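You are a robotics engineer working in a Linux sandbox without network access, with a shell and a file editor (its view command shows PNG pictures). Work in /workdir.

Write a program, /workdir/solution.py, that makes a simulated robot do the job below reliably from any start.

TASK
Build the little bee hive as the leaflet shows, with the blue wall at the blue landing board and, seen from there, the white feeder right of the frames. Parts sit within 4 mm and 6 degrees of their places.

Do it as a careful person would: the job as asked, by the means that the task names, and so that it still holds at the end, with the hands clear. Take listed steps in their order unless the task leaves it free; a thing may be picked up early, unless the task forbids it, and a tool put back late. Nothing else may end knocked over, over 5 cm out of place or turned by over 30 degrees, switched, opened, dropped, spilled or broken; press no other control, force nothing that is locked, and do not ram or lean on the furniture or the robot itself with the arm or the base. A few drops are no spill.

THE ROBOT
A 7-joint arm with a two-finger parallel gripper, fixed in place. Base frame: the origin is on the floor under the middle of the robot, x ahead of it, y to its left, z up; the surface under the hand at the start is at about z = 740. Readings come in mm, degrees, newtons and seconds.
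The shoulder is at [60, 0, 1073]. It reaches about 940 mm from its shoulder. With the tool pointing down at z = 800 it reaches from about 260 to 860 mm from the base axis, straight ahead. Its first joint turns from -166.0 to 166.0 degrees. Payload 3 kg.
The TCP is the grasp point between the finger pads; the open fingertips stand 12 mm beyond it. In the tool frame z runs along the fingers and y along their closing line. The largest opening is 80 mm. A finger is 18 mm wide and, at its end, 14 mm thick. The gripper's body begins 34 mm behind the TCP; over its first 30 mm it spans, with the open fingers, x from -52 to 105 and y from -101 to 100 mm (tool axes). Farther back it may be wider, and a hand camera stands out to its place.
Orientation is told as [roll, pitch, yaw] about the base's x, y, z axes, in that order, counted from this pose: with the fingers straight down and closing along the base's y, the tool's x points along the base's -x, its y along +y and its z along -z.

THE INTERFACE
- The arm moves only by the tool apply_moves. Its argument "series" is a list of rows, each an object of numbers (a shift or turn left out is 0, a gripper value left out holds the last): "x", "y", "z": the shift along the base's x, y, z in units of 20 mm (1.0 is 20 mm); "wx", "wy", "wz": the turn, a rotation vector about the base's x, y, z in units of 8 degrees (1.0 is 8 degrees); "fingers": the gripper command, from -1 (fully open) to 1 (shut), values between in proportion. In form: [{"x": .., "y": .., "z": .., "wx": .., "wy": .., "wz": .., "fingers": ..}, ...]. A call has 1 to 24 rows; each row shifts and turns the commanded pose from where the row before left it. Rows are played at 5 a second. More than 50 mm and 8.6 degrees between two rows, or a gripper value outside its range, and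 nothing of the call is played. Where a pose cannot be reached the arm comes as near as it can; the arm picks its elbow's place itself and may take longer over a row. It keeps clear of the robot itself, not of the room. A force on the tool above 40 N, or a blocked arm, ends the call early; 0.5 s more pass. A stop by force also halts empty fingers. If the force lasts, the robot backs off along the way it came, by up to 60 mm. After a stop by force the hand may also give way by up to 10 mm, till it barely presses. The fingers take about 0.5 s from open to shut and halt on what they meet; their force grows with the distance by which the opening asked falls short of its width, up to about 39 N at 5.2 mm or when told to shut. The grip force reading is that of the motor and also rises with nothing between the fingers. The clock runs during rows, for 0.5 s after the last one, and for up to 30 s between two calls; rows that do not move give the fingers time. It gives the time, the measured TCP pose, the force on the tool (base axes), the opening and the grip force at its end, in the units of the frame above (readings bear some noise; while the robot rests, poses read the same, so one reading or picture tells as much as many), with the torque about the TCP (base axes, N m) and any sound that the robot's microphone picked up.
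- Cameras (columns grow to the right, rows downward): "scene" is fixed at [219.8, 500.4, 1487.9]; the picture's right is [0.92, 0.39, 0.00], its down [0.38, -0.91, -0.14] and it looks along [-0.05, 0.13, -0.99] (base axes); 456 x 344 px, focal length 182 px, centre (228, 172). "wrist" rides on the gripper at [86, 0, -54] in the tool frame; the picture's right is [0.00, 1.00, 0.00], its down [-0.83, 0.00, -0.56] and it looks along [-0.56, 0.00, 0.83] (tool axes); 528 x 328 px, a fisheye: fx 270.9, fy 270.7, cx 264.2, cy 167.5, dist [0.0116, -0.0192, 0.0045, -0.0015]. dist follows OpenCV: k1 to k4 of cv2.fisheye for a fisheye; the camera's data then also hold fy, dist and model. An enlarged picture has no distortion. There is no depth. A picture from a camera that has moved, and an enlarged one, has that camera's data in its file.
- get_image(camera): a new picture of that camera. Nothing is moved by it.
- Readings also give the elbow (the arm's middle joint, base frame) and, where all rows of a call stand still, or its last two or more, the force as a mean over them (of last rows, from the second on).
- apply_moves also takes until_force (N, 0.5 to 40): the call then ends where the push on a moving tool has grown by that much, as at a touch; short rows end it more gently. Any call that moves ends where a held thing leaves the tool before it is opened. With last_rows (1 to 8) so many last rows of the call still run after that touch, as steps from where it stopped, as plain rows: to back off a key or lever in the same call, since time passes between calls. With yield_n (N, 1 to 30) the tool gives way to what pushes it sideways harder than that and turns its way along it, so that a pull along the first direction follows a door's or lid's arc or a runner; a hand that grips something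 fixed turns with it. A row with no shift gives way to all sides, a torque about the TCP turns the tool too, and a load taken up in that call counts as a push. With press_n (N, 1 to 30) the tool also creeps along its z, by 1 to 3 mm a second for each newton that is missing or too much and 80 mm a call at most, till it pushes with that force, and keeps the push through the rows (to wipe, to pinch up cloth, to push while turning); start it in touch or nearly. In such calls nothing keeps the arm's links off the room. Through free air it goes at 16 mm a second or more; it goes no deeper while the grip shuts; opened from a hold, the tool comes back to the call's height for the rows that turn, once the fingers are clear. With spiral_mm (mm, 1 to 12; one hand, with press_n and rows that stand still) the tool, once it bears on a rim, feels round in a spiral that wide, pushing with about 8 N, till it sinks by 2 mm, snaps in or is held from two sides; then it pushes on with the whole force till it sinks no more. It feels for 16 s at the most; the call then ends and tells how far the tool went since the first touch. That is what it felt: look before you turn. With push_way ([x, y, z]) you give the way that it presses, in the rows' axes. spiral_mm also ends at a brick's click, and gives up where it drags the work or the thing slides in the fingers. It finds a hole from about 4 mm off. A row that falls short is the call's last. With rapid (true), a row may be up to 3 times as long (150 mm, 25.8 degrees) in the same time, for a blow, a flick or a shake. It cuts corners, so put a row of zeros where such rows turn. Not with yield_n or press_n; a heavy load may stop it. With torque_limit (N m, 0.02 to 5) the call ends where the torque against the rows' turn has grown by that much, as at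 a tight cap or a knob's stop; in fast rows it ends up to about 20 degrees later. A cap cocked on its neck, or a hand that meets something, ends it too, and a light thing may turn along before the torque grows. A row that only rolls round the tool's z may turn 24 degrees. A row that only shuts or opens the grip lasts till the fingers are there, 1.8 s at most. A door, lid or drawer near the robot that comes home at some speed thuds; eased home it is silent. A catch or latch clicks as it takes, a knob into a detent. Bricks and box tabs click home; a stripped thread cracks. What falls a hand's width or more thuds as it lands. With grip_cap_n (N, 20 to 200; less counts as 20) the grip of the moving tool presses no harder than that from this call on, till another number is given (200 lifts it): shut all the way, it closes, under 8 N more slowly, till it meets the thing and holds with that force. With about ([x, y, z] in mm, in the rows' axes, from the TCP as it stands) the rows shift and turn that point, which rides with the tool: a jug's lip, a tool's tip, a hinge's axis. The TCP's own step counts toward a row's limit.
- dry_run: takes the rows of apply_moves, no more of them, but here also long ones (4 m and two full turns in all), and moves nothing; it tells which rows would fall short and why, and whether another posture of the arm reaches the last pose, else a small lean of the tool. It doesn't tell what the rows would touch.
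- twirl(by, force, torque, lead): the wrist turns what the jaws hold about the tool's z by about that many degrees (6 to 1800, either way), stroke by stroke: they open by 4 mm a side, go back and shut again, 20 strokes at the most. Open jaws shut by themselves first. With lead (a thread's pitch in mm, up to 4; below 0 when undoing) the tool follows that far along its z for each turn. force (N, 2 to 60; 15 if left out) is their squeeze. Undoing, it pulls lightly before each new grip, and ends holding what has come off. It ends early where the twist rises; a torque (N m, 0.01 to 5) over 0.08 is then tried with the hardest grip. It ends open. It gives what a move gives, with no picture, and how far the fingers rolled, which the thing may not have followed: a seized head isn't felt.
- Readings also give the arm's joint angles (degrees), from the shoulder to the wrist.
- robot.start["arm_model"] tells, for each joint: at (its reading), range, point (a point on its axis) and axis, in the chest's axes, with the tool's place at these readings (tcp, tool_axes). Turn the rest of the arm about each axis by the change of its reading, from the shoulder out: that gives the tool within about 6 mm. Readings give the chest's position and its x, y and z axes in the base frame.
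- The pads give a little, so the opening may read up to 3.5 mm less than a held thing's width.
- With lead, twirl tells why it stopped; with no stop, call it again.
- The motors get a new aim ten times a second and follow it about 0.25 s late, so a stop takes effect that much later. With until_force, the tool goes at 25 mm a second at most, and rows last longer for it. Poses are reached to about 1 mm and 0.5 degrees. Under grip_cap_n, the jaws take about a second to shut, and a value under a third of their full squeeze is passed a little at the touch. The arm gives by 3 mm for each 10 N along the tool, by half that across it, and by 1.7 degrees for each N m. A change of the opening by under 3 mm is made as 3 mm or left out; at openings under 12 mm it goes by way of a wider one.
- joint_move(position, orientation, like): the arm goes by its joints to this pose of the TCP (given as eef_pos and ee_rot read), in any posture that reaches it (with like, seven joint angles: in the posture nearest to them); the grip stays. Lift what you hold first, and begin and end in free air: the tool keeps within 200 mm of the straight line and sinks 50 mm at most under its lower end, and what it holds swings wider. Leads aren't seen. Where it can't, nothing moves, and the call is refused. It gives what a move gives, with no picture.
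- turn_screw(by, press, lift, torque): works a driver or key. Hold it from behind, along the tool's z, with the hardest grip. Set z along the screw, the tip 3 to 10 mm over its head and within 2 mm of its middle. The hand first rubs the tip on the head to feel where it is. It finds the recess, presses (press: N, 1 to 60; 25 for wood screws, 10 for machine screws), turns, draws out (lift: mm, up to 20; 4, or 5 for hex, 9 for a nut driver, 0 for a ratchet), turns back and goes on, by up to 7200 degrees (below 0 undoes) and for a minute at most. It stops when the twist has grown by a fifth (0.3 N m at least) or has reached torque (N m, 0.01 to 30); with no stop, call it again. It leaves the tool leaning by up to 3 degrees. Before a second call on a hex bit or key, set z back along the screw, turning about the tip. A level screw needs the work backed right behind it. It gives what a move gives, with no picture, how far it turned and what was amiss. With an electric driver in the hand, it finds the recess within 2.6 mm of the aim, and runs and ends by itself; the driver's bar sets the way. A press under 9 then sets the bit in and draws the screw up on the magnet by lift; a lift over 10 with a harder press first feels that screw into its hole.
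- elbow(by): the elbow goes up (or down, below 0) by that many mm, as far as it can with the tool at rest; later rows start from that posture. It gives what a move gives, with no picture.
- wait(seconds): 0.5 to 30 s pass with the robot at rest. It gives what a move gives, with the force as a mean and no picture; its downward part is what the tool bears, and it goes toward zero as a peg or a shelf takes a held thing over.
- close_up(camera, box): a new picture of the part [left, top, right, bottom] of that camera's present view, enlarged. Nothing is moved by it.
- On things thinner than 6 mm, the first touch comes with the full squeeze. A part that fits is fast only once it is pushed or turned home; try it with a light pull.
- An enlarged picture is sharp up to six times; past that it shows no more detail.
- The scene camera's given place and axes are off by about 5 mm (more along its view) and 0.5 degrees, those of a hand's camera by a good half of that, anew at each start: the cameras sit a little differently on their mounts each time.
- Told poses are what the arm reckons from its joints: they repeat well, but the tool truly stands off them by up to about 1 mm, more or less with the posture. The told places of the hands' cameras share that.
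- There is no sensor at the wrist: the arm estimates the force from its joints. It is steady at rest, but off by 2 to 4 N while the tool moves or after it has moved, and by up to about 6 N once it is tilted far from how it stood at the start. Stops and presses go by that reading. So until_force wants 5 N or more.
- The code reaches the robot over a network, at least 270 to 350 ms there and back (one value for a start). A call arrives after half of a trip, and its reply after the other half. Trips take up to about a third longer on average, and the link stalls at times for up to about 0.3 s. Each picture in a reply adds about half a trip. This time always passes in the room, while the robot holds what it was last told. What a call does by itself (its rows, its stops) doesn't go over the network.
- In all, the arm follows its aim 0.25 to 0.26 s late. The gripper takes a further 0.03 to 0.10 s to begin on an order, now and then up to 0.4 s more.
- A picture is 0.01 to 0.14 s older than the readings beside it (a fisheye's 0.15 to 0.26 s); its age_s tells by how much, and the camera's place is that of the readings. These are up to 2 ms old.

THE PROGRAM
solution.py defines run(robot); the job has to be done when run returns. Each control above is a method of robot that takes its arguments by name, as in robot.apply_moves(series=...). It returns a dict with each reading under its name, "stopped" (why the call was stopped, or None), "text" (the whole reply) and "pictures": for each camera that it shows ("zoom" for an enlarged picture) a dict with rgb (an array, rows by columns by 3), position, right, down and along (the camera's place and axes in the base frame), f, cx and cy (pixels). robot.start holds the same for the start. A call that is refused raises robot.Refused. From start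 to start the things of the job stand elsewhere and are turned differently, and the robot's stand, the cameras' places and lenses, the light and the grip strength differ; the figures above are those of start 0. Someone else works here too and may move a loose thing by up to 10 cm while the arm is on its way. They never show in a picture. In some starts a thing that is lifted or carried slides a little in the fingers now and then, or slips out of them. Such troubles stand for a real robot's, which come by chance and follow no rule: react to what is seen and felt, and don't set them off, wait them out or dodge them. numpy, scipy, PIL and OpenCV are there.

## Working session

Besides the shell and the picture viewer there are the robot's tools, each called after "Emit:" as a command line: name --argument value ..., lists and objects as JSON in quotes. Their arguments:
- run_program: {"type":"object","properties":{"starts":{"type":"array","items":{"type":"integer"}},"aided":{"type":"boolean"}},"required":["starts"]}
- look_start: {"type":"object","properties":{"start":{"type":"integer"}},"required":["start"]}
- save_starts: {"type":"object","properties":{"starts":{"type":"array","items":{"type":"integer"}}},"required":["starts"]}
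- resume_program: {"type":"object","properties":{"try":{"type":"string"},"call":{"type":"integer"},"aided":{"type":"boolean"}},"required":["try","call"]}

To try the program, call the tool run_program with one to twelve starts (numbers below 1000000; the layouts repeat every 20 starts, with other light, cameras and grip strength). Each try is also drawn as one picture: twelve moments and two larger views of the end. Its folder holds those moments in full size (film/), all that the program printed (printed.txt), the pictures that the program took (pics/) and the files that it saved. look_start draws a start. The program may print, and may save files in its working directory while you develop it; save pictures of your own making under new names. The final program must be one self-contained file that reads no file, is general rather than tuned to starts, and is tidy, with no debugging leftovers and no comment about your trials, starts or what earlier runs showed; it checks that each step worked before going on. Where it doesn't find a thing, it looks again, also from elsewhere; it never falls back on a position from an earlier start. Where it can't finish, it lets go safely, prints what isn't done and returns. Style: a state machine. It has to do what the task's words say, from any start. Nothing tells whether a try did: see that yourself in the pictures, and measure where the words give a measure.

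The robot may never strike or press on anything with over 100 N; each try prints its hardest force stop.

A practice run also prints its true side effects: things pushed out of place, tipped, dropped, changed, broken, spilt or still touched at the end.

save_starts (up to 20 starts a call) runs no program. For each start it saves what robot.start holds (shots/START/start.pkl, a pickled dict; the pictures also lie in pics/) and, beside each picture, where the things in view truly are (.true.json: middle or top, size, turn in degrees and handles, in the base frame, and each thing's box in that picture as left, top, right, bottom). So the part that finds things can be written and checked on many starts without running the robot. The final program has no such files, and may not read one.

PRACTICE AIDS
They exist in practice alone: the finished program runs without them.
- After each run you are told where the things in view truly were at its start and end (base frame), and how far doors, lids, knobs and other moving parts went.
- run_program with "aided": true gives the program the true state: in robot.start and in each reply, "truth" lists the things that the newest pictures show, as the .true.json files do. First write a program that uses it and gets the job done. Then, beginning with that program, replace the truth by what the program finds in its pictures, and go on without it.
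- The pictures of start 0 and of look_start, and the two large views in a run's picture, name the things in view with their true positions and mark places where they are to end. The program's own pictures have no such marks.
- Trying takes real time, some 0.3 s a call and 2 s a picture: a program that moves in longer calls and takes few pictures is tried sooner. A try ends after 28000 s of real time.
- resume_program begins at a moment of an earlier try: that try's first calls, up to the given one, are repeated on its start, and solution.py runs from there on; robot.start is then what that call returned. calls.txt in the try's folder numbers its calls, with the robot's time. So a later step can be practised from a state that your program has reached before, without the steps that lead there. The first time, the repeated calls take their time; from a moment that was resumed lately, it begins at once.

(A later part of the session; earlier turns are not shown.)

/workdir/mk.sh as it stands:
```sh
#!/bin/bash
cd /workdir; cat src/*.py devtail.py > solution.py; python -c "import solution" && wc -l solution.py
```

```bash
cd /workdir && cat src/d_arm.py src/e_move.py
```

```text
# ---------------------------------------------------------------- the arm's joints

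def spin(axis, angles):
    """Rotation matrices about one axis."""
    return Rotation.from_rotvec(np.multiply.outer(angles, axis), degrees=True).as_matrix()


def turned(R, v):
    return np.einsum("...ij,...j->...i", R, v)


def swing(axis, a, b):
    """The angles about the axis that turn the vectors a towards the vectors b."""
    return np.degrees(np.arctan2(np.cross(a, b) @ axis, np.sum(a * b, axis=-1) - (a @ axis) * (b @ axis)))


def double_swing(outer, inner, a, b, side):
    """The angles about two square axes that turn a into b, and where that can be done."""
    rest = np.sum(b * b, axis=-1) - (b @ outer) ** 2 - (a @ inner) ** 2
    between = (np.multiply.outer(b @ outer, outer) + np.multiply.outer(a @ inner, inner)
               + np.multiply.outer(side * np.sqrt(np.maximum(rest, 0)), np.cross(outer, inner)))
    return swing(outer, between, b), swing(inner, a, between), rest >= 0


class Kinematics:
    """The arm's seven joints in closed form, from the model that the robot gives at the start."""

    def __init__(self, start):
        model, chest = start["arm_model"], np.array(start["chest position"], float)
        self.zero = np.array(model["at"], float)
        self.low, self.high = np.array(model["range"], float).T
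        self.points = np.array(model["point"]) + chest
        self.axes = unit(np.array(model["axis"], float))
        self.hand = np.eye(4)
        self.hand[:3, :3] = Rotation.from_matrix(np.array(model["tool_axes"]).T * [-1, 1, -1]).as_matrix()
        self.hand[:3, 3] = model["tcp"] + chest
        self.shoulder, self.elbow, self.wrist = self.points[[0, 3, 4]]

    def forward(self, q):
        """The hand's pose, and a point on each joint's axis."""
        T, points = np.eye(4), []
        for point, axis, angle in zip(self.points, self.axes, q - self.zero):
            points.append(apply(T, point))
            T[:3, :3] = T[:3, :3] @ spin(axis, angle)
            T[:3, 3] = points[-1] - T[:3, :3] @ point
        return T @ self.hand, np.array(points)

    def solutions(self, hand):
        """Rows of joint angles that give this pose of the hand, for all angles of the last joint."""
        a = self.axes
        last, wrist_side, shoulder_side = (g.ravel() for g in np.meshgrid(
            np.arange(self.low[6], self.high[6], 2.0) - self.zero[6], (-1, 1), (-1, 1)))
        G = hand @ inv(self.hand)
        R = G[:3, :3] @ spin(a[6], -last)
        reach = self.shoulder - apply(G, self.points[6]) - turned(R, self.wrist - self.points[6])
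        upper, fore = self.shoulder - self.elbow, self.wrist - self.elbow
        cos = (upper @ upper + fore @ fore - np.sum(reach ** 2, axis=1)) / 2 / np.sqrt((upper @ upper) * (fore @ fore))
        opening = swing(a[3], fore, upper)
        bend = opening - np.sign(opening) * np.degrees(np.arccos(np.clip(cos, -1, 1)))
        t6, t5, wrist_ok = double_swing(a[5], a[4], turned(spin(a[3], -bend), upper) - fore,
                                        turned(R.transpose(0, 2, 1), reach), wrist_side)
        R = R @ spin(a[5], t6) @ spin(a[4], t5) @ spin(a[3], -bend)
        t1, t2, shoulder_ok = double_swing(a[0], a[1], np.tile(a[2], (len(R), 1)), R @ a[2], shoulder_side)
        t3 = swing(a[2], a[3], turned(spin(a[1], -t2) @ spin(a[0], -t1) @ R, a[3]))
        middle = (self.low + self.high) / 2
        q = wrap(np.c_[t1, t2, t3, bend, -t5, -t6, last] + self.zero - middle) + middle
        return q[(np.abs(cos) < 1) & wrist_ok & shoulder_ok & np.all((q > self.low + 2) & (q < self.high - 2), axis=1)]

    def cost(self, q):
        """Small for an upright elbow, a plain wrist and joints far from the ends of their ranges."""
        zone = np.array([25, 25, 25, 14, 25, 25, 20])
        low = self.low + [0, 0, 0, 24, 0, 0, 0]    # the elbow is straight before its range ends
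        strain = np.maximum(1 - np.minimum(self.high - q, q - low) / zone, 0)
        return 4 * np.sum(strain ** 2, axis=-1) + (q[..., 2] / 70) ** 2 + (q[..., 4] / 110) ** 2

    def follow(self, path):
        """The easiest way through a list of hand poses: its cost and the joint angles at each pose."""
        costs, chains = None, None
        for T in path:
            q = self.solutions(T)
            if len(q) == 0:
                return np.inf, None
            if chains is None:
                costs, chains = self.cost(q), q[:, None]
                continue
            jump = np.abs(q[:, None] - chains[None, :, -1]).max(2)
            total = np.maximum(costs, self.cost(q)[:, None]) + (jump / 60) ** 4
            costs, chains = total.min(1), np.concatenate([chains[total.argmin(1)], q[:, None]], axis=1)
        return costs.min(), chains[costs.argmin()]

    def legs(self, start, end, corners, splits=3):
        """Postures that lead from start to end so that the hand, with these corners, neither sinks nor swings wide."""
        def place(q):
            return self.forward(q)[0][:3, 3]

        def lows(q):
            T = self.forward(q)[0]
            return np.array([T[2, 3], apply(T, corners)[:, 2].min()])

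        way, level = np.linspace(start, end, 9), np.minimum(lows(start), lows(end))
        places = np.array([place(q) for q in way])
        radii = np.linalg.norm(places[:, :2], axis=1)
        swerve = np.linalg.norm(places - np.linspace(places[0], places[-1], 9), axis=1).max()
        if not splits or (swerve < 180 and radii.min() > min(radii[0], radii[-1], 340) - 40
                          and all((level - lows(q)).max() < 35 for q in way)):
            return [end]
        middle = way[4]
        aim = unit(unit(places[0, :2]) + unit(places[-1, :2])) * np.clip((radii[0] + radii[-1]) / 2, 400, 600)
        for _ in range(10):
            here = place(middle)
            lever = np.array([place(middle + step) - here for step in np.eye(7)]).T
            lack = np.r_[aim - here[:2], (level - lows(middle)).max() + 10]
            step = lever.T @ np.linalg.solve(lever @ lever.T + np.eye(3), lack)
            middle = np.clip(middle + step * min(1, 15 / (np.abs(step).max() + 1e-9)), self.low + 5, self.high - 5)
        return self.legs(start, middle, corners, splits - 1) + self.legs(middle, end, corners, splits - 1)

    def azimuth(self, point):
        return np.degrees(np.arctan2(point[1] - self.shoulder[1], point[0] - self.shoulder[0]))


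# ---------------------------------------------------------------- moving and looking

class Trouble(Exception):
    """A step did not work."""


class Arm:
    """The robot's controls, in terms of poses of the hand."""

    def __init__(self, robot):
        self.robot = robot
        self.reading = robot.start
        self.kinematics = Kinematics(robot.start)
        self.lens = robot.start["pictures"]["wrist"]
        self.mount, self.sag = np.eye(4), 0.0
        self.camera = inv(self.hand) @ View(self.lens).told
        self.opening = self.gap

    @property
    def hand(self):
        return shifted(pose(*self.reading["eef_pos"], *self.reading["ee_rot"][::-1]), -self.sag * UP)

    @property
    def joints(self):
        return np.array(self.reading["joint angles"], float)

    @property
    def gap(self):
        return float(self.reading["finger_gap"])

    @staticmethod
    def rows(start, end, stride, twist):
        shift, turn = end[:3, 3] - start[:3, 3], turn_between(start, end)
        count = max(1, int(np.ceil(max(np.linalg.norm(shift) / stride, np.linalg.norm(turn) / twist))))
        row = np.r_[shift / 20, turn / 8] / count
        return [dict(zip(("x", "y", "z", "wx", "wy", "wz"), map(float, row)))] * count

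    def play(self, rows, **options):
        """Plays the rows and tells whether they were stopped."""
        for first in range(0, len(rows), 24):
            self.reading = self.robot.apply_moves(series=rows[first:first + 24], **options)
            if self.reading["stopped"]:
                return True
        return False

    def glide(self, target, stride=35.0, **options):
        """Goes straight to the target, by stride mm a row, and tells whether something stopped it."""
        return self.play(self.rows(self.hand, target, stride, 7.0), **options)

    def follow(self, path, stride=35.0):
        """Goes through free air along a list of poses."""
        rows = [row for a, b in zip([self.hand] + path, path) for row in self.rows(a, b, stride, 7.0)]
        if self.play(rows + [{"x": 0.0}]):
            raise Trouble(f"the arm was stopped: {self.reading['stopped']}")
        if self.off(path[-1])[0] > 12:
            raise Trouble("the arm fell short")

    def off(self, target):
        return np.linalg.norm(target[:3, 3] - self.hand[:3, 3]), np.linalg.norm(turn_between(self.hand, target))

    def settle(self, target):
        """Takes out what the arm stands off a target in free air."""
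        for _ in range(3):
            shift, turn = self.off(target)
            if shift < 0.35 and turn < 0.2:
                break
            self.play(self.rows(self.hand, target, 20.0, 5.0) + [{"x": 0.0}])

    def can_follow(self, path):
        rows = [row for a, b in zip([self.hand] + path, path) for row in self.rows(a, b, 60.0, 60.0)]
        return "fall short" not in self.robot.dry_run(series=rows[:24])["text"]

    def jump(self, target, like):
        """Goes by the joints to the target, and tells whether the robot did so."""
        angles = Rotation.from_matrix(target[:3, :3]).as_euler("xyz", degrees=True)
        try:
            self.reading = self.robot.joint_move(position=(target[:3, 3] + self.sag * UP).tolist(),
                                                 orientation=angles.tolist(), like=like.tolist())
        except self.robot.Refused as refusal:
            note("refused", str(refusal), self.hand[:3, 3], self.joints, target[:3, 3], angles, like)
            return False
        if self.reading["stopped"]:
            raise Trouble(f"the arm was stopped: {self.reading['stopped']}")
        return self.off(target)[0] < 10

    def cross(self, target, like, load):
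        """Goes through free air to a far target, by the joints or else straight, and tells whether it got there."""
        corners = np.vstack([apply(T, shape.corners) for shape, T in outfit(np.eye(4), self.gap, load)])
        for q in self.kinematics.legs(self.joints, like, corners)[:-1]:
            note("leg", q)
            self.jump(self.kinematics.forward(q)[0], q)
        if not (self.jump(target, like) or self.jump(target, self.joints)) and self.can_follow([target]):
            self.follow([target])
        return self.off(target)[0] < 12

    def open_to(self, opening):
        self.opening = float(np.clip(opening, 0, 80))
        self.play([{"fingers": 1 - self.opening / 40}])

    def viewpoint(self, point, distance, yaw, pitch):
        """The pose of the hand from which its camera looks straight at the point."""
        T = pose(yaw=yaw, pitch=pitch)
        return shifted(T, point - apply(T @ self.camera, distance * UP))

    def shoot(self, points=None):
        """A picture of the hand's camera: a wide one, or one that just takes in the points."""
        middle, size = np.array([self.lens["cx"], self.lens["cy"]]), np.array(self.lens["rgb"].shape[1::-1])
        low, high = middle - self.lens["f"] * np.array([[0.72, 0.44], [-0.72, -0.44]])
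        if points is not None:
            p = apply(inv(self.hand @ self.camera), points)
            angle = np.arctan2(np.linalg.norm(p[:, :2], axis=1, keepdims=True), p[:, 2:])
            uv = middle + unit(p[:, :2]) * angle * self.lens["f"]
            low = np.clip(uv.min(0) - 15, 0, size - 90)
            high = np.clip(uv.max(0) + 15, low + 90, size)
        picture = self.robot.close_up(camera="wrist", box=[*map(int, low), *map(int, high)])["pictures"]["zoom"]
        view = View(picture, self.mount, self.sag)
        view.ride(view.T @ inv(self.camera @ self.mount), self.gap)
        return view
```

```bash
cd /workdir && cat src/f_find.py
```

```text
# ---------------------------------------------------------------- finding the parts

# Ranges of hue, saturation and brightness.
CEDAR = (10, 38, 0.28, 0.9, 0.25, 1.0)
BLUE = (198, 250, 0.14, 1.0, 0.15, 1.0)
DARK = (0, 38, 0.2, 0.9, 0.05, 0.66)
PINE = (30, 68, 0.06, 0.58, 0.5, 1.0)
COMB = (24, 52, 0.5, 1.0, 0.12, 1.0)
WHITE = (-30, 330, 0.0, 0.27, 0.55, 1.0)
YELLOW = (39, 66, 0.33, 1.0, 0.4, 1.0)
RED = (-18, 14, 0.27, 1.0, 0.25, 1.0)
GREEN = (78, 140, 0.22, 1.0, 0.15, 1.0)


class Kind:
    """A kind of thing: its shape, its period about z, the heights it stands at and the step of a search for it.

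    Spots are points that show their colour from above when it stands, those of its body do so however it lies.
    Twists are turns about z after which it looks much the same.
    """

    def __init__(self, name, shape, period, levels, step, spots, body=None, twists=(0,)):
        self.name, self.shape, self.period, self.step, self.twists = name, shape, period, step, twists
        self.spots, self.body = spots, body or spots
        self.rests = [pose(z=TABLE + level) for level in levels]

    def outline(self, T):
        """The indices of the edge points that border on upward faces at pose T: lengthwise ones, and the others."""
        shape, up = self.shape, T[2, :3]
        i = np.flatnonzero(shape.sharp & (np.maximum(shape.n1 @ up, shape.n2 @ up) > 0.45))
        i = i[~shape.hides(5000 * up, shape.points[i])]
        along = np.abs(shape.tangents[i])
        lengthwise = along[:, along.sum(0).argmax()] > 0.7
        return i[lengthwise], i[~lengthwise]

    def colours(self, view, T, shifts):
        """For pose T under each of the shifts, how many spots are in view and how many show their colour."""
        seen, right = np.zeros((2, len(shifts)))
        for colour, points in self.spots:
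            uv = view.project(apply(T, points)[:, None] + shifts)
            seen += view.inside(uv).mean(0) / len(self.spots)
            right += view.coloured(colour, uv).mean(0) / len(self.spots)
        return seen, right


TEETH = lattice((-18, -86, -54, 18, 54, 86), [0], [103])
LONG_WALL = lattice((0, -84, 84, -42, 42), [0], (52, 20, 84))
FLOOR_KIND = Kind("floor board", FLOOR, 360, [0], 7.0,
                  [(CEDAR, lattice((108, -108, -55, 0, 55), (0, -35, 45, 60), [BOARD])),
                   (BLUE, lattice((0, -35, 35, -66, 66), [-86], [BOARD]))])
POST_KIND = Kind("post", POST, 360, [BOARD], 1.6, [(DARK, lattice((2, 9), (2, 9), [104]))],
                 [(DARK, np.vstack([[2, 2, 52], lattice((-6, 6), (-6, 6), (97, 8, 70, 35))]))], (0, 90, 180, 270))
END_KIND = Kind("end wall", END_WALL, 180, [6], 2.5, [(CEDAR, lattice((0, -28, 28, -55, 55), [0], [104]))],
                [(CEDAR, lattice((0, -50, 50), [0], (52, 10, 95)))])
BACK_KIND = Kind("notched wall", BACK_WALL, 180, [6], 2.5, [(CEDAR, TEETH)], [(CEDAR, LONG_WALL)])
BLUE_KIND = Kind("blue wall", BLUE_WALL, 180, [6], 2.5, [(BLUE, TEETH)], [(BLUE, LONG_WALL)])
BLOCK_KIND = Kind("entrance block", BLOCK, 360, [0], 2.0, [(YELLOW, lattice((0, -23, 23), [-6], [22]))],
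                  [(YELLOW, np.vstack([lattice((0, -22, 22), [-6], (13, 19)), lattice((-15, 15), (-6, 5), [5])]))])
FRAME_KIND = Kind("frame", FRAME, 180, [101.4], 3.0, [(PINE, lattice((0, -35, 35, -70, 70), (-4, 4), [0]))],
                  [(PINE, lattice((0, -35, 35, -68, 68), [0], [-5])), (COMB, lattice((0, -32, 32), [0], (-30, -66)))])
FEEDER_KIND = Kind("feeder", FEEDER, 180, [101.4, 87.5], 3.0, [(WHITE, lattice((-62, -71, 62, 71), (-4, 4), [0]))],
                   [(WHITE, np.vstack([lattice((-62, -69, 62, 69), [0], [-5]), lattice((-42, 0, 42), [0], (-45, -75))]))])
CROWN_KIND = Kind("crown board", CROWN, 180, [0], 6.0,
                  [(PINE, lattice((102, -102, -50, 50), (25, -25, -68, 68), [6.7]))])
PLUG_KIND = Kind("plug", PLUG, 0, [0], 2.0, [(RED, np.vstack([[0, 0, PLUG_TOP], ring(10, PLUG_TOP, 6)]))],
                 [(RED, np.vstack([[0, 0, 24], ring(10, 24, 6)]))])
ROOF_KIND = Kind("roof", ROOF, 180, [0], 7.0, [(GREEN, lattice((0, -60, 60, -118, 118), (-88, 88), [39])),
                                               (GREEN, lattice((0, -60, 60, -118, 118), [0], [RIDGE]))])
KIT = {ROOF_KIND: 1, CROWN_KIND: 1, BLUE_KIND: 1, BACK_KIND: 1, END_KIND: 2, FEEDER_KIND: 1, FRAME_KIND: 4,
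       POST_KIND: 4, BLOCK_KIND: 1, PLUG_KIND: 1}


def candidates(view, kind, rest, centre, span, keep):
    """Poses of a thing resting within span of the centre, as its colours and its outline suggest them."""
    colour, points = kind.spots[0]
    anchor = apply(rest, points[0])
    ticks = np.arange(-span, span + kind.step, kind.step)
    places = lattice(centre[0] + ticks, centre[1] + ticks, [0])
    uv = view.project(places + anchor[2] * UP)
    scale = view.f / (view.eye[2] - anchor[2])
    blur = float(np.clip(round(kind.step * scale * 0.5), 1, 6))
    border = np.ones((int(24 * scale),) * 2, np.uint8)
    edged = cv2.dilate((view.slope(1.0)[..., ::2].sum(2) > 0.015).astype(np.uint8), border)
    places = places[view.coloured(colour, uv) & view.pick(edged, uv)]
    rest = shifted(rest, -anchor * [1, 1, 0])
    i = np.concatenate([part[np.linspace(0, len(part) - 1, n).astype(int)]
                        for part, n in zip(kind.outline(rest), (45, 25))])
    reach = np.linalg.norm(apply(rest, kind.shape.corners)[:, :2], axis=1).max()
    count = int(np.radians(kind.period) * reach / kind.step / 2.2 / 4 + 1) * 4
    found = []
    for yaw in np.arange(count if kind.period else 1) * kind.period / count:
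        T = pose(yaw=yaw) @ rest
        seen, right = kind.colours(view, T, places)
        shifts = places[(seen > 0.5) & (right > 0.84 * seen)][:30000]
        for chosen, most in ((i[::7], 400), (i, 12 * keep)):
            if len(shifts):
                edge = apply(T, kind.shape.points[chosen]) + shifts[:, None]
                uv = view.project(edge)
                along = unit(view.project(edge + kind.shape.tangents[chosen] @ T[:3, :3].T) - uv)
                contrast = view.contrast(uv, along[..., ::-1] * [1, -1], blur)
                visible = view.inside(uv)
                score = np.sum(np.sqrt(np.minimum(contrast, 0.3)) * visible, 1) / (visible.sum(1) + len(chosen) / 10)
                order = np.argsort(-score)[:most]
                shifts, score = shifts[order], score[order]
        found += [(score[k], shifted(T, shift)) for k, shift in enumerate(shifts)]
    best = []
    for _, T in sorted(found, key=lambda f: -f[0])[:400 * keep]:
        if len(best) < keep and not any(alike(kind, T, U, 3 * kind.step + 4) for U in best):
            best.append(T)
    return best


def alike(kind, A, B, within):
    """Whether two poses of a kind are the same but for its symmetry."""
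    D = inv(A) @ B
    turn = wrap(yaw_of(D), kind.period) if kind.period else 0.0
    return (np.linalg.norm(apply(D, kind.shape.centre) - kind.shape.centre) < within and tilt_of(D) < 30
            and np.radians(abs(turn)) * kind.shape.radius < 2 * within)


def slid(T, x):
    """Pose T, shifted over the table by x[0], x[1] and turned about its own origin by x[2]."""
    return pose(*(T[:3, 3] + [x[0], x[1], 0]), x[2]) @ pose(*-T[:3, 3]) @ T


def nudged(shape, T, x):
    """Pose T, shifted by x[:3] and turned by x[3:] about the shape's middle, in base axes."""
    centre = apply(T, shape.centre)
    return pose(*(centre + x[:3]), *x[3:]) @ pose(*-centre) @ T


def refine(views, kind, T, things=(), reaches=(6, 4, 3, 2), lift=0.01, tilt=0.01):
    """Pose T fitted to the pictures. It slides over the table, and may rise and tilt by about so much."""
    spread = [5, 5, lift, 5 if kind.period else tilt, tilt, tilt]
    x = adjust(lambda x: [(view, kind.shape, nudged(kind.shape, T, x)) for view in views], spread, reaches, things)[0]
    return nudged(kind.shape, T, x)


def belief(views, kind, T, things=()):
    """How well the pictures confirm a thing at pose T by its edges and its colours, 0 to 1."""
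    def colours(groups):
        seen, right = np.zeros((2, len(groups)))
        for view, (k, (colour, points)) in itertools.product(views, enumerate(groups)):
            points = apply(T, points)
            uv = view.project(points[view.unhidden(points, things)])
            seen[k] += view.inside(uv).sum()
            right[k] += view.coloured(colour, uv).sum()
        return np.mean((right + 0.5) / (seen + 1))

    return support(views, kind.shape, T, things) * max(colours(kind.spots), colours(kind.body))


def overlaps(shape, T, things):
    core = apply(T, [solid.mean(0) for solid in shape.solids])
    return (clearance([(shape, T)], things, 1.0) < -2.5
            or any(other.gap_to(apply(inv(U), core), 1.0) < -1 for other, U in things))


def locate(views, kind, centre, span, things=(), count=1):
    """Up to count things of a kind within span of the centre, as (belief, pose), the likeliest first."""
    tried, rated = [], []
    for view, rest in itertools.product(views, kind.rests):
        for T in candidates(view, kind, rest, centre, span, count + 2):
            if not any(alike(kind, T, U, 2 * kind.step) for U in tried) and not overlaps(kind.shape, T, things):
                U = refine(views, kind, refine([view], kind, T, things, (6, 3)), things, (4, 3, 2))
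                tried += [T, U]
                rated.append((belief(views, kind, U, things), U))
    found = []
    for rating, T in sorted(rated, key=lambda r: -r[0]):
        if len(found) < count and not overlaps(kind.shape, T, [*things, *((kind.shape, U) for _, U in found)]):
            found.append((rating, T))
    return found


def calibrate(views, floor):
    """From pictures of the floor board: the camera's true place on its mount, the arm's sag, the board's pose."""
    def layout(x):
        for view in views:
            view.remount(pose(*x[3:9]), x[9])
        return [(view, FLOOR, slid(floor, x)) for view in views]

    x = adjust(layout, [8, 8, 2, 4, 4, 8, 0.5, 0.5, 0.5, 0.6], (14, 10, 7, 5, 3, 2, 2))[0]
    return pose(*x[3:9]), x[9], slid(floor, x)


def fit_in_hand(view, shape, held, down, search=True):
    """A held thing's pose in the hand's frame, and the share of its edges that were found.

    It may have slid from the pose `held` along down, and swung between the pads. In the search for
    that, the less likely a pose is, the better it has to fit.
    """
    def fit(T):
        x, share, _ = adjust(lambda x: [(view, shape, pose(*x) @ T)], [2, 0.7, 2, 0.3, 1.0, 0.3], (6, 4, 3, 2, 2))
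        return pose(*x) @ T, share

    def best_of(slides, turns, across, keep):
        poses = [shifted(pose(pitch=turn * min(60 / shape.radius, 2)) @ held, slide * down)
                 for slide in slides for turn in turns]
        shifts = lattice(np.arange(-2, 2.1, 0.8), np.arange(-across, across + 0.1, 0.8), np.arange(-1.6, 1.7, 0.8))
        starts = sweep([view], shape, poses, shifts @ [down, np.cross(down, [0, 1, 0]), [0, 1, 0]], 0.6, keep=keep)
        return max(map(fit, starts), key=lambda f: f[1], default=(held, 0))

    down = unit(down * [1, 0, 1])
    best, share = max(fit(held), best_of([0], [0], 1.6, 3), key=lambda f: f[1])
    depths = np.arange(0, 25, 4.8)
    for slides, turns, across, margin in ((depths, [0], 1.6, 0.04), (depths, range(-10, 11), 6.4, 0.15)):
        if search and share + margin < 0.95:
            T, found = best_of(slides, turns, across, 6)
            if found > share + margin:
                best, share = T, found
    return best, share


# ---------------------------------------------------------------- finding a part however it lies

class Cloud:
    """For each cell of a box over the table, how likely the pictures make it that a colour is there."""
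    CELL = 5.0

    def __init__(self, views, colour, centre, span, things):
        self.corner = np.r_[centre[:2] - span, TABLE - self.CELL / 2]
        self.size = (np.array([2 * span, 2 * span, 260]) / self.CELL).astype(int)
        places = self.corner + self.CELL * np.indices(self.size).reshape(3, -1).T
        shown = np.array([view.coloured(colour, view.project(places)) for view in views])
        cells = np.flatnonzero((shown.sum(0) >= 2) & (places[:, 2] > TABLE))
        for shape, T in things:
            cells = cells[shape.distance(apply(inv(T), places[cells])) > 0]
        points = places[cells]
        seen = np.array([view.inside(view.project(points)) & view.unhidden(points, things) for view in views])
        votes = np.sum(seen & shown[:, cells], axis=0)
        self.likely = np.zeros(len(places))
        self.likely[cells] = ((votes + 0.5) / (seen.sum(0) + 1)) ** 2
        self.places = places[self.likely > 0.55]

    def at(self, points):
        cell = np.clip(((points - self.corner) / self.CELL + 0.5).astype(int), 0, self.size - 1)
        return self.likely[np.ravel_multi_index(np.moveaxis(cell, -1, 0), self.size)]


def edge_scores(views, shape, i, R, t, blur):
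    """The mean contrast along the shape's edge points i, for each of many poses (R, t)."""
    total, count = np.zeros((2, len(R)))
    points, tangents = (np.einsum("nij,mj->nmi", R, v[i]) for v in (shape.points, shape.tangents))
    points += t[:, None]
    for view in views:
        eye = np.einsum("nji,nj->ni", R, view.eye - t)
        facing = [eye @ n[i].T > np.sum(n[i] * shape.points[i], axis=1) for n in (shape.n1, shape.n2)]
        uv = view.project(points)
        along = unit(view.project(points + tangents) - uv)
        contrast = view.contrast(uv, along[..., ::-1] * [1, -1], round(blur * view.scale(t.mean(0)) + 0.5))
        visible = (facing[0] | facing[1]) & view.inside(uv)
        total += np.sum(np.sqrt(np.minimum(contrast, 0.3)) * visible, axis=1)
        count += visible.sum(1)
    return total / (count + len(i) / 4)


def hunt(views, kind, centre, span, things):
    """The likeliest pose of a thing that lies anyhow within span of the centre, as (belief, pose).

    Random poses are sifted by colour, then climb by their edges, and the best are fitted.
    """
    shape, random = kind.shape, np.random.default_rng(0)
    clouds = [(Cloud(views, colour, centre, span, things), points) for colour, points in kind.body]
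    anchors, anchor = clouds[0][0].places, kind.body[0][1][0]
    if not len(anchors):
        return 0.0, None

    def colours(R, t):
        return np.mean([cloud.at(np.einsum("nij,mj->nmi", R, points) + t[:, None]).mean(1)
                        for cloud, points in clouds], axis=0)

    def scores(R, t, blur):
        sunk = np.maximum(TABLE - 3 - (R[:, 2] @ shape.corners.T).min(1) - t[:, 2], 0)
        return edge_scores(views, shape, edge, R, t, blur) * np.sqrt(colours(R, t)) * np.exp(-sunk / 20)

    def best(values, count, R, t):
        order = np.argsort(-values)[:count]
        return R[order], t[order]

    sharp = np.flatnonzero(shape.sharp)
    edge = random.choice(sharp[shape.outermost(shape.points[sharp])], 48, replace=False)
    square = Rotation.create_group("O").as_matrix()
    found = []
    for batch in range(24):
        R = (spin(UP, random.uniform(0, 90, 60000)) @ random.choice(square, 60000) if batch % 3 == 0
             else Rotation.random(60000, random).as_matrix())
        t = random.choice(anchors, len(R)) - R @ anchor
        R, t = best(colours(R, t), 2500, R, t)
        found.append(best(scores(R, t, 4.0), 14, R, t))
    R, t = map(np.concatenate, zip(*found))
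    for size in (5.0, 4.0, 3.0, 3.0, 2.0, 2.0, 1.3, 1.0):
        jitter = random.normal(0, size, (len(R), 40, 6)) * random.random((len(R), 40, 1))
        jitter[:, 0] = 0
        turns = Rotation.from_rotvec(jitter[..., 3:].reshape(-1, 3) * 1.5 / shape.radius).as_matrix()
        middles = (t + R @ shape.centre)[:, None] + jitter[..., :3]
        R = turns @ np.repeat(R, 40, axis=0)
        t = middles.reshape(-1, 3) - R @ shape.centre
        values = scores(R, t, 0.7 * size).reshape(-1, 40)
        chosen = values.argmax(1) + 40 * np.arange(len(values))
        R, t = best(values.max(1), int(0.85 * len(values)), R[chosen], t[chosen])

    def fit(T):
        T = refine(views, kind, T, things, (6, 4, 3, 2), 5, 5)
        return belief(views, kind, T, things) * (not overlaps(shape, T, things)), T

    poses = []
    for T in (np.vstack([np.c_[r, p], [0, 0, 0, 1]]) for r, p in zip(R, t)):
        if len(poses) < 10 and all(separation(shape, T, U) > 12 for U in poses):
            poses.append(T)
    fits = sorted(map(fit, poses), key=lambda f: -f[0])
    return max(fits + [fit(T @ flip) for _, T in fits[:2] for flip in flips(kind)], key=lambda f: f[0])


def flips(kind):
    """The turns of a kind that leave its bulk about where it is."""
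    points = np.vstack([points for _, points in kind.body])
    middle, extent = (points.min(0) + points.max(0)) / 2, np.ptp(kind.shape.corners, axis=0)
    turns = [R for R in Rotation.create_group("O").as_matrix() if np.abs(np.abs(R @ extent) - extent).max() < 15]
    return [np.vstack([np.c_[R, middle - R @ middle], [0, 0, 0, 1]]) for R in turns]
```

```bash
cd /workdir && cat src/g_plan.py src/h_bench.py
```

```text
# ---------------------------------------------------------------- the leaflet's steps, and ways to do them

# A grip is the hand's pose in the part's frame. A step's seats are poses on the floor board, and the part goes
# in along `way` by `depth`. Handles are grips that only serve to move a part about. Its lies are the angles
# of roll at which it may be set on the table; from some of them it tips over to the one before.
Grip = namedtuple("Grip", "cost hand width")
Step = namedtuple("Step", "kind grips seats depth way handles lies", defaults=[-UP, [], ()])
Route = namedtuple("Route", "cost path joints")
Pick = namedtuple("Pick", "cost grip opening route")
Place = namedtuple("Place", "cost goal drop route")
Plan = namedtuple("Plan", "purpose pick place")
BUILD, SET_DOWN, SLIDE, DRAG = "build", "set down", "slide", "drag"
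STEEPEST = 66.0    # the most that the hand is leaned


def grips(shape, width, places, yaws, pitches, backs=(0,)):
    """Grips at (cost, x, y, z) places, or so far back from them, with the hand's body clear of the part."""
    every = [Grip(cost + abs(pitch) / 25 + back / 10, pose(x, y, z, yaw, pitch) @ pose(z=back), width)
             for (cost, x, y, z), yaw, pitch, back in itertools.product(places, yaws, pitches, backs)]
    return sorted((g for g in every if clearance([(HAND, g.hand)], [(shape, np.eye(4))], 5) > 3), key=lambda g: g.cost)


def both_ways(x, y, z, yaw):
    return [pose(x, y, z, yaw), pose(x, y, z, yaw + 180)]


def leaflet_steps():
    leans, steep = (0, 15, -15, 28, -28), (45, -45, 57, -57, 35, -35)
    halves, across, quarters = (0, 180), (90, -90), (0, 90, 180, 270)

    post_grips = (grips(POST, 26, [(0, 0, 0, 92)], quarters, leans)
                  + grips(POST, 26, [(1, 0, 0, 88), (2, 0, 0, 60)], quarters, steep, [6]))
    post_handles = grips(POST, 26, [(0, 0, 0, 52), (2, 0, 0, 20), (2, 0, 0, 88)], quarters, across + (115, -115), [3])

    def post(x, y, yaw):
        return Step(POST_KIND, post_grips, [pose(x, y, BOARD, yaw)], 18, handles=post_handles, lies=[90])

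    def wall(kind, z, seats, teeth=(-18, 18, -54, 54)):
        places = [(abs(x) / 25 + up / 8, x, 0, z + up) for x in (0, -30, 30) for up in (0, 5)]
        by_tooth = grips(kind.shape, 15.4, [(abs(x) / 25, x, 0, 92) for x in teeth], across, (45, -45), [17])
        return Step(kind, grips(kind.shape, 9, places, halves, (0, 15, -15, 30, 40, 50)), seats, WALL_HEIGHT,
                    handles=by_tooth)

    def hanging(kind, width, x, lies=()):
        places = [(0, 0, 0, -6), (1, 0, 0, 3), (1.5, 0, 0, 5), (4, -35, 0, 0), (4, 35, 0, 0)]
        return Step(kind, grips(kind.shape, width, places, halves, leans), both_ways(x, MIDDLE, RIM - 0.6, 90), 92,
                    lies=lies)

    block_grips = [grip for z, yaw, pitches in ((18, -90, (30, 38, 46)), (21, -90, [27]), (18, 90, [-39]))
                   for grip in grips(BLOCK, 56, [((z - 18) / 5, 0, -16.5, z)], [yaw], pitches)]
    block_handles = (grips(BLOCK, 56, [(0, 0, -4, 17)], across, leans) + grips(BLOCK, 12, [(1, 0, -6, 26)], halves, leans)
                     + grips(BLOCK, 56, [(2, 0, -5, 12)], across, range(-180, 180, 15), (7, 14)))
    plug_handles = (grips(PLUG, 32, [(0, 0, 0, 27)], range(0, 360, 15), (40, 52, -40))
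                    + grips(PLUG, 32, [(0, 0, 0, 23)], across, steep + across, [3])
                    + grips(PLUG, 23, [(0, 0, 0, 2)], across, (135, -135, 150, -150), [1]))
    ridge = [(abs(x) / 20, x, 0, 85.5) for x in (0, -15, 15)]
    askew = [Grip(0, pose(x, -3 * side, 89.5, roll=20 * side) @ pose(yaw=yaw, pitch=pitch), 25) for pitch, x, side, yaw
             in itertools.product((0, 12, -12, 24, -24), (-50, 50, -85, 85, -115, 115), (-1, 1), halves)]
    return [
        post(-SIDE, BACK, 90), post(SIDE, BACK, 0), post(SIDE, FRONT, 270), post(-SIDE, FRONT, 180),
        wall(BACK_KIND, 86, both_ways(0, BACK, BOARD, 0)),
        *(wall(END_KIND, 94, both_ways(x, MIDDLE, BOARD, 90), teeth=()) for x in (-SIDE, SIDE)),
        wall(BLUE_KIND, 86, both_ways(0, FRONT, BOARD, 0)),
        Step(BLOCK_KIND, sorted(block_grips, key=lambda grip: grip.cost), [pose(0, FRONT - 4.5, BOARD)], 11,
             np.array([0.0, 1.0, 0.0]), block_handles, (0, 25, 90, 125, 180)),
        *(hanging(FRAME_KIND, 20, x) for x in NOTCHES[:4]),
        hanging(FEEDER_KIND, 26, NOTCHES[4], [0]),
        Step(CROWN_KIND, grips(CROWN, 42, [(0, 0, 0, 21.5)], range(0, 360, 30), (0, -10, -20)),
             both_ways(0, MIDDLE, RIM, 0), 0, lies=[0]),
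        Step(PLUG_KIND, grips(PLUG, 32, [(0, 0, 0, 30)], range(0, 360, 15), leans),
             [pose(0, MIDDLE, RIM + CROWN_TOP - PLUG_STEM, yaw) for yaw in quarters], PLUG_STEM,
             handles=plug_handles, lies=(0, 20, 90, 115)),
        Step(ROOF_KIND, grips(ROOF, 22, ridge, halves, leans), both_ways(0, MIDDLE, ROOF_SEAT, 0), 25,
             handles=askew, lies=[0]),
    ]


def racks(found):
    """The racks, as (shape, pose), from the (kind, pose) of the parts that stand in them."""
    def racked(*kinds):
        return [T for kind, T in found if kind in kinds and abs(T[2, 3] - kind.rests[0][2, 3]) < 3 and tilt_of(T) < 5]

    out = []
    for poses, half_x, half_y in ((racked(POST_KIND), 21, 21), (racked(END_KIND, BACK_KIND, BLUE_KIND), 47, 26)):
        if poses:
            corners = np.vstack([apply(T, slab(half_x, half_y, 0, 1)) for T in poses])[:, :2]
            corners = np.vstack([np.insert(corners, 2, z, axis=1) for z in (TABLE, TABLE + BOARD)])
            out.append((Shape([corners], step=8.0), np.eye(4)))
    hanging = racked(FRAME_KIND, FEEDER_KIND)
    if hanging:
        across = [apply(inv(hanging[0]), T[:3, 3])[1] for T in hanging]
        spares = range(1 + (len(hanging) < 5))
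        boards = [end + side * (26.5 + 47 * spare) for end, side in ((min(across), -1), (max(across), 1))
                  for spare in spares]
        solids = [box(-68, 68, y - 5.5, y + 5.5, -101, -LUG) for y in boards]
        solids += [box(57 * side, 68 * side, min(boards), max(boards), -25, -LUG) for side in (-1, 1)]
        out.append((Shape(solids, step=5.0), hanging[0]))
    return out


class Planner:
    """Chooses grips and straight ways among the things on the table."""

    def __init__(self, kinematics, parts, fixtures, skyline):
        self.kinematics, self.parts, self.skyline = kinematics, parts, skyline
        self.things = [TABLE_TOP, *parts, *fixtures]

    def room(self, hand, gap, load=()):
        return clearance(outfit(hand, gap, load), self.things, 12.0)

    def fits(self, hand, gap, margin):
        """Whether the fingers have this margin at a pose, and the hand's body a wider one."""
        return (clearance(fingers(hand, gap), self.things, 5.0) >= margin
                and clearance([(HAND, hand)], self.things, 10.0) >= 6)

    def opening(self, hand, width, spares=(18, 10, 6), margin=1.5):
        """The widest opening around a part of this width for which there is room, or None."""
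        return next((width + spare for spare in spares if self.fits(hand, width + spare, margin)), None)

    def route(self, start, gap, load=()):
        """A way from the poses in start straight up, and on to where the hand and its load can travel."""
        hand = start[-1]
        rise = self.skyline - heights(outfit(hand, gap, load))[0]
        outward = (hand[:3, 3] - self.kinematics.shoulder) * [1, 1, 0]
        radius = np.linalg.norm(outward)
        top = shifted(hand, (np.clip(radius, 370, 660) / radius - 1) * outward + max(rise + 60, 90) * UP)
        for lift in (max(rise + 15, 60), 90, 45):
            clear = shifted(hand, lift * UP)
            cost, joints = self.kinematics.follow([*start, between(hand, clear, 0.33), between(hand, clear, 0.67),
                                                   clear, between(clear, top, 0.5), top])
            if cost < 7 and all(self.room(between(clear, top, k), gap, load) >= 10 for k in np.linspace(0, 1, 6)):
                return Route(cost + max(tilt_of(hand) - 46, 0) / 8, [*start, clear, top], joints[-1])
        return None

    def pick(self, step, grip, T):
        """The way to take a part at pose T with this grip, or None."""
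        hand = T @ grip.hand
        opening = tilt_of(hand) < STEEPEST and self.opening(hand, grip.width)
        route = opening and self.route([hand], opening, [(step.kind.shape, inv(grip.hand))])
        return Pick(grip.cost + route.cost + (grip.width + 18 - opening) / 8, grip, opening, route) if route else None

    def place(self, step, width, held, goals):
        """The easiest way to bring a held part to one of the goals, or None. It may be let go a little above it."""
        places = []
        for goal in goals:
            hand = goal @ inv(held)
            drops = range(22 if step.kind in (FRAME_KIND, FEEDER_KIND) and goal[2, 3] > TABLE + 95 else 1)
            drop = next((h for h in drops if tilt_of(hand) < STEEPEST and self.fits(shifted(hand, h * UP), width, 0.8)),
                        None)
            if drop is not None:
                start, tight = [shifted(hand, drop * UP)], 0
                if step.way[2] == 0:
                    start.append(shifted(hand, -25 * goal[:3, :3] @ step.way + 8 * UP))
                    tight = max(8 - clearance([(HAND, start[-1])], self.things, 8.0), 0)
                route = tight < 7 and self.route(start, width, [(step.kind.shape, held)])
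                if route:
                    places.append(Place(route.cost + drop / 4 + tight / 2, goal, drop, route))
        return min(places, key=lambda place: place.cost, default=None)

    def plan(self, step, T, seats, banned=()):
        """The easiest way to take the part at pose T and bring it to one of the seats, or None."""
        best, least = None, np.inf
        for grip in step.grips:
            if least <= grip.cost + 0.15:
                break
            pick = not any(grip is g for g in banned) and self.pick(step, grip, T)
            place = pick and self.place(step, grip.width, inv(grip.hand), seats)
            if place and pick.cost + place.cost < least:
                best, least = Plan(BUILD, pick, place), pick.cost + place.cost
        return best

    def set_down(self, step, T, seats, berths, banned=()):
        """A plan to move the part at pose T to a berth where it is more upright or easier to take, or None."""
        def lie(U):
            return round((tilt_of(U) if U[2, 1] > -0.3 else 360 - tilt_of(U)) / 90 + 0.3)

        def rank(U):
            leans = [round(tilt_of(g.hand)) for g in every[:150]
                     if tilt_of(U @ g.hand) < 50 and self.fits(U @ g.hand, g.width + 10, 1.5)]
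            return lie(U), min(leans, default=180), -len(leans)

        every = step.handles + step.grips
        picks = [self.pick(step, grip, T) for grip in every if not any(grip is g for g in banned)]
        picks, best, least = sorted(filter(None, picks), key=lambda pick: pick.cost), None, rank(T)
        for goal, rest in berths if picks else ():
            if lie(rest) > least[0] or clearance([(step.kind.shape, shifted(goal, 4 * UP))], self.parts, 3.0) < 3:
                continue
            for pick in [pick for pick in picks if tilt_of(goal @ pick.grip.hand) < STEEPEST][:8]:
                place = self.place(step._replace(way=-UP), pick.grip.width, inv(pick.grip.hand), [goal])
                if place:
                    if self.plan(step, rest, seats):
                        return Plan(SET_DOWN, pick, place)
                    if rank(rest) < least:
                        best, least = Plan(SET_DOWN, pick, place), rank(rest)
                    break
        return best

    def shove(self, purpose, grip, opening, hands, goal):
        """The plan that moves the hand, with a part under it, through these poses, or None."""
        if all(self.fits(hand, opening, 1.5) for hand in hands):
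            there, away = self.route(hands[::-1], opening), self.route(hands, opening)
            if there and away:
                return Plan(purpose, Pick(there.cost, grip, opening, there._replace(path=there.path[-3:])),
                            Place(away.cost, goal, 0, away))
        return None

    def slide(self, step, T, seats, ground, banned=()):
        """A plan to slide the part at pose T over the ground to where it is easy to take, or None."""
        shape = step.kind.shape
        easy = step._replace(grips=[grip for grip in step.grips if tilt_of(T @ grip.hand) < 50][:8])
        handles = [(grip, self.opening(T @ grip.hand, grip.width)) for grip in step.handles
                   if not any(grip is g for g in banned) and len(self.kinematics.solutions(T @ grip.hand))]
        handles = [(grip, opening) for grip, opening in handles if opening and tilt_of(T @ grip.hand) < 55][:60]
        shifts = np.vstack([[0, 0, 0], *(ring(radius, 0, 12) for radius in (45, 90, 135, 180))])
        moves = [(x, y, turn) for x, y, _ in shifts for turn in (range(-150, 151, 30) if step.kind.period else [0])
                 if not (x or y) or ground.distance(T[None, :3, 3] + [x, y, 0])[0] < -shape.radius / 3]
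        for move in sorted(moves, key=lambda m: np.hypot(*m[:2]) + abs(m[2]) * shape.radius / 50) if handles else ():
            way = [slid(T, k * np.array(move)) for k in np.linspace(0, 1, 8)]
            if (any(clearance([(shape, U)], self.things[1:], 10.0) < min(k + 1, 8) for k, U in enumerate(way[1:]))
                    or not any(self.fits(way[-1] @ g.hand, g.width + 22, 2.0) for g in easy.grips)):
                continue
            then = self.plan(easy, way[-1], seats)
            for grip, opening in handles if then and then.pick.route.cost < 2.5 else ():
                plan = self.shove(SLIDE, grip, opening, [U @ grip.hand for U in way], way[-1])
                if plan:
                    return plan
        return None

    def drag(self, step, T, ground):
        """A plan to drag a hemmed-in part at pose T aside, under a fingertip's edge, or None."""
        shape = step.kind.shape
        plumb = apply(T, shape.centre) + np.outer(np.arange(100, -100, -0.5), UP)
        top = plumb[np.argmax(shape.distance(apply(inv(T), plumb)) < 0)]
        level = np.argsort(np.abs(T[2, :3]))[0]
        heading = np.degrees(np.arctan2(T[1, level], T[0, level]))
        tight = clearance([(shape, T)], self.things[1:], 2.0) - 1
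        barred = [g for g in step.grips + step.handles if tilt_of(T @ g.hand) < 50 and not self.pick(step, g, T)]
        for radius, direction in itertools.product((15, 30, 50, 80), range(0, 360, 45)):
            shifts = np.outer(np.linspace(0, radius, 6), pose(yaw=heading + direction)[:3, 0])
            goal = shifted(T, shifts[-1])
            if (ground.distance(goal[None, :3, 3])[0] > max(ground.distance(T[None, :3, 3])[0], 0)
                    or any(clearance([(shape, shifted(T, shift))], self.things[1:], 2.0) < tight for shift in shifts)
                    or not any(self.fits(goal @ g.hand, g.width + 14, 1.5) and self.pick(step, g, goal) for g in barred)):
                continue
            for pitch, turn in itertools.product((0, 25, -25), range(0, 360, 45)):
                hand = pose(*top, heading + turn, pitch, 8) @ pose(-9 * np.sign(pitch), 14, 12)
                plan = self.shove(DRAG, Grip(0, inv(T) @ hand, 0), 0, [shifted(hand, shift) for shift in shifts], goal)
                if plan:
                    return plan
        return None


# ---------------------------------------------------------------- what is known of the table

def on_table(shape, T):
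    """Pose T made exact if the shape rests on the table there, or else None."""
    normals = ConvexHull(shape.corners).equations[:, :3] @ T[:3, :3].T
    axis = np.cross(normals[normals[:, 2].argmin()], -UP)
    if np.linalg.norm(axis) > 0.07 or abs(heights([(shape, T)])[0] - TABLE) > 3.5:
        return None
    U = nudged(shape, T, np.r_[0, 0, 0, np.degrees(axis[::-1])])
    return shifted(U, (TABLE - heights([(shape, U)])[0]) * UP)


class Part:
    """A part that is not built in yet. A fallen one is taken before others of its kind."""

    def __init__(self, kind, T, fallen=False):
        self.kind, self.T, self.fallen = kind, T, fallen
        self.banned = []


class Bench:
    """The floor board with what is built on it, the loose parts and their racks."""

    def __init__(self):
        self.floor = None
        self.built = [(FLOOR, np.eye(4))]
        self.hive = FLOOR
        self.loose, self.racks, self.homes = [], [], []
        self.ground = None

    def of(self, kind):
        return [part for part in self.loose if part.kind is kind]

    def others(self, but=None):
        return [(part.kind.shape, part.T) for part in self.loose if part is not but]

    def things(self, but=None):
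        if self.floor is None:
            return []
        return [(shape, self.floor @ T) for shape, T in self.built] + self.others(but)

    def skyline(self, but=None):
        return max([TABLE + RIM] + [heights([thing])[1] for thing in self.things(but)])

    def hidden(self, eye, points):
        """The share of the points that the hive hides from the eye."""
        if self.floor is None:
            return 0.0
        return self.hive.hides(apply(inv(self.floor), eye), apply(inv(self.floor), points)).mean()

    def planner(self, kinematics, but=None):
        return Planner(kinematics, self.things(but), self.racks, self.skyline(but))

    def add(self, shape, T):
        self.built.append((shape, T))
        self.hive = merged(self.built)

    def take_stock(self):
        """Notes the racks, and the ground that is known to be table as things stand on it."""
        self.homes = [(part.kind, part.T) for part in self.loose]
        self.racks = racks(self.homes)
        corners = np.vstack([apply(T, shape.corners) for shape, T in self.things()])[:, :2]
        self.ground = Shape([np.vstack([np.insert(corners, 2, z, axis=1) for z in (0, 2 * TABLE)])], step=500)

    def sight_hive(self, views, span=0):
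        """Fits the hive to pictures, searching within span if that is given. Returns the pose and its support."""
        hiding, starts = self.others(), [self.floor]
        if span:
            ticks = np.arange(-span, span + 1, 5.0)
            poses = [slid(self.floor, [0, 0, yaw]) for yaw in range(-45, 46, 3)]
            starts += sweep(views, self.hive, poses, lattice(ticks, ticks, [0]), 5.0, hiding, keep=5)
        fits = [slid(T, adjust(lambda x: [(view, self.hive, slid(T, x)) for view in views],
                               [3, 3, 1], (8, 5, 3, 2), hiding)[0]) for T in starts]
        return max(((T, support(views, self.hive, T, hiding)) for T in fits), key=lambda fit: fit[1])

    def shows_hive(self, views):
        return sum(len(view.edges(self.hive, self.floor, self.others())[0]) for view in views) > 60

    def sight_part(self, views, kind, T, but=None):
        """Fits a part near pose T to pictures. Returns the pose and the belief in it."""
        def best(starts):
            fits = [refine(views, kind, start, things, (9, 6, 4, 3, 2)) for start in starts]
            return max(((U, belief(views, kind, U, things)) for U in fits), key=lambda fit: fit[1], default=(T, 0))

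        things = self.things(but)
        near = best(T @ pose(yaw=turn) for turn in kind.twists)
        if near[1] > 0.72:
            return near
        ticks = np.arange(-15, 16, 1.5)
        poses = [slid(near[0], [0, 0, turn * 90 / kind.shape.radius]) for turn in range(-4, 5)]
        far = best(sweep(views, kind.shape, poses, lattice(ticks, ticks, [0]), 1.5, things, keep=4))
        return far if far[1] > near[1] + 0.1 else near

    def confirms(self, views, part, T):
        """How well the pictures confirm a known part at pose T. In a shadow its edges alone may do so."""
        things = self.things(part)
        return max(belief(views, part.kind, T, things), support(views, part.kind.shape, T, things) - 0.22)

    def seek(self, views, part, centre, span):
        """The likeliest pose of a lost part, as (belief, pose): as it was, standing elsewhere, or lying anyhow."""
        kind, things = part.kind, self.things(part)
        guesses = [part.T @ pose(yaw=turn) for turn in kind.twists]
        guesses += [T for _, T in locate(views, kind, centre, span, things, 2)]
        fits = [refine(views, kind, T, things, (6, 4, 3, 2), 3, 3) for T in guesses]
        rated = [(belief(views, kind, T, things), T) for T in fits]
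        if max(rating for rating, _ in rated) < 0.62:
            rated.append(hunt(views, kind, centre, span, things))
        rating, T = max(rated, key=lambda r: r[0])
        if kind is END_KIND and T[2, 2] < 0:
            T = T @ pose(z=WALL_HEIGHT, roll=180)
        if not kind.period:
            T = T @ pose(yaw=np.degrees(np.arctan2(-T[2, 0], T[2, 1])))
        flat = on_table(kind.shape, T)
        return rating, T if flat is None else refine(views, kind, flat, things, (3, 2))

    def review(self, views, but):
        """Fits the other loose parts anew, as far as the pictures show them."""
        for part in self.loose:
            if part is not but and any(len(view.edges(part.kind.shape, part.T)[0]) > 30 for view in views):
                T, rating = self.sight_part(views, part.kind, part.T, part)
                if rating > 0.55:
                    part.T = T

    def berths(self, part, lies):
        """Where a part may be set down, as (pose, pose at rest): in a home of its kind, or in the open."""
        def laid(place, yaw, roll, face):
            T = pose(yaw=yaw, roll=roll) @ pose(yaw=face)
            return shifted(T, place - [*apply(T, kind.shape.centre)[:2], heights([(kind.shape, T)])[0]])

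        kind = part.kind
        berths = [(home @ pose(yaw=turn),) * 2 for other, home in self.homes if other is kind
                  for turn in range(0, 360, 180 if kind.period == 180 else 90)]
        places = lattice(range(-700, 701, 30), range(-700, 701, 30), [TABLE])
        places = places[self.ground.distance(places) < -kind.shape.radius]
        room = np.min([shape.distance(apply(inv(T), places + 5 * UP)) for shape, T in self.things(part) + self.racks], 0)
        worth = (np.minimum(room - kind.shape.radius, 70) - np.abs(np.linalg.norm(places[:, :2], axis=1) - 520) / 8
                 - np.linalg.norm(places - part.T[:3, 3], axis=1) / 20)
        spread = [apply(self.floor, [0, MIDDLE, BOARD])] if kind is POST_KIND else []
        for k in np.argsort(-worth):
            if room[k] > kind.shape.radius and all(np.linalg.norm(places[k] - place) > 70 for place in spread):
                spread.append(places[k])
        return berths + [(laid(place, yaw, lie, face), laid(place, yaw, lie // 90 * 90, face)) for lie, place, yaw, face
                         in itertools.product(lies, spread[:6], range(0, 360, 45), kind.twists)]
```

```bash
cd /workdir && cat rs.py ed.py nt.sh; ls; ls tries 2>/dev/null | tail -30
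```

```text
# rs.py RUN left [nth] -> builds solution.py for a resume from the snapshot with so many steps left; prints the call number
import sys,glob,pickle,base64,zlib,re,subprocess
d=sorted(glob.glob(f'/workdir/runs/{sys.argv[1]}*'))[0]
S=[s for s in pickle.load(open(d+'/snaps.pkl','rb')) if s['left']==int(sys.argv[2])]; s=S[int(sys.argv[3]) if len(sys.argv)>3 else 0]
subprocess.run(['./mk.sh'])
src=open('solution.py').read().replace('RESUME = None','RESUME = '+repr(base64.b64encode(zlib.compress(pickle.dumps(s))).decode()))
open('solution.py','w').write(src)
print(d,s['t'])
L=open(d+'/calls.txt').read().splitlines()
for l in L:
    m=re.findall(r'[\d.]+',l)
    if len(m)>1 and abs(float(m[1])-s['t'])<6: print(l[:100])
def sub(p,a,b,cnt=1):
    p='/workdir/src/'+p; s=open(p).read(); assert a in s,(p,a[:60]); open(p,'w').write(s.replace(a,b,cnt))
def cut(p,a,b,new):
    p='/workdir/src/'+p; s=open(p).read(); i=s.index(a); j=s.index(b,i) if b else len(s); open(p,'w').write(s[:i]+new+s[j:])
#!/bin/bash
# nt.sh run n  -> last n notes
grep -v "STATE\|hint" /workdir/runs/$1*/notes.txt | tr '\n' '~' | sed 's/~   shot \([0-9]*\)/ #\1/g' | tr '~' '\n' | tail -${2:-20} | head -${3:-1000} | cut -c1-150
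cases.pkl
cv.py
data.py
dev.py
devtail.py
dv.py
e1.py
e2.py
e3.py
e4.py
ed.py
extra.pkl
feat.pkl
feat.py
inhand.pkl
keep.py
kin.py
mk.sh
mkset.py
mont.py
nt.sh
o1.txt
o2.txt
old_d_arm.py
pics
rs.py
runs
shots
show.py
snap.py
solution.py
src
start0
survey.py
survey.txt
survey2.py
sv.py
t1.py
t10.py
t11.py
t12.py
t13.py
t14.py
t15.py
t16.py
t17.py
t18.py
t2.py
t20.py
t21.py
t22.py
t23.py
t24.py
t25.py
t26.py
t27.py
t28.py
t29.py
t3.py
t30.py
t31.py
t32.py
t33.py
t34.py
t35.py
t36.py
t37.py
t38.py
t39.py
t4.py
t40.py
t41.py
t42.py
t43.py
t44.py
t5.py
t50.py
t51.py
t52.py
t53.py
t54.py
t6.py
t7.py
t8.py
t9.py
tools.py
x_drop.py
```

```bash
cd /workdir && ls runs | tail -22; grep -n "" runs/025_start90/calls.txt | sed -n 605,630p | cut -c1-170; grep -v "STATE\|hint" runs/025_start90/notes.txt | grep -n "plan roof" 
```

```text
021_start55
022_start69
022_start70
022_start77
022_start79
023_start70
024_start79
025_start61
025_start62
025_start63
025_start64
025_start65
025_start66
025_start67
025_start68
025_start89
025_start90
025_start97
025_start99
026_start90
027_start90
028_start90
605:605 1039.2 s close_up
606:606 1040.8 s apply_moves
607:607 1041.2 s close_up
608:608 1042.8 s apply_moves
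609:609 1044.1 s apply_moves
610:610 1045.3 s apply_moves
611:611 1049.0 s apply_moves
612:612 1050.4 s apply_moves
613:613 1052.7 s apply_moves
614:614 1054.0 s apply_moves
615:615 1055.4 s apply_moves
616:616 1056.9 s apply_moves
617:617 1058.1 s apply_moves
618:618 1058.5 s close_up
619:619 1059.8 s apply_moves
620:620 1062.0 s joint_move
621:621 1062.3 s close_up
622:622 1065.2 s joint_move
623:623 1065.5 s close_up
624:624 1070.2 s joint_move
625:625 1070.5 s close_up
626:626 1073.4 s joint_move
627:627 1073.7 s close_up
628:628 1079.4 s joint_move
629:629 1079.8 s dry_run
630:630 1081.2 s apply_moves
359:1003 plan roof build 2.2 0.05 [-15.,0.,85.5] 28. 0.
381:1073 plan roof build 0.12 0.33 [0.,0.,85.5] 0. 0.
436:1215 plan roof build 0.38 0.32 [0.,0.,85.5] 0. 0.
544:1591 plan roof build 0.01 0.4 [0.,0.,85.5] 0. 0.
604:1791 plan roof build 0.04 0.33 [0.,0.,85.5] 0. 0.
659:1950 plan roof build 0.07 0.31 [0.,0.,85.5] 0. 0.
```

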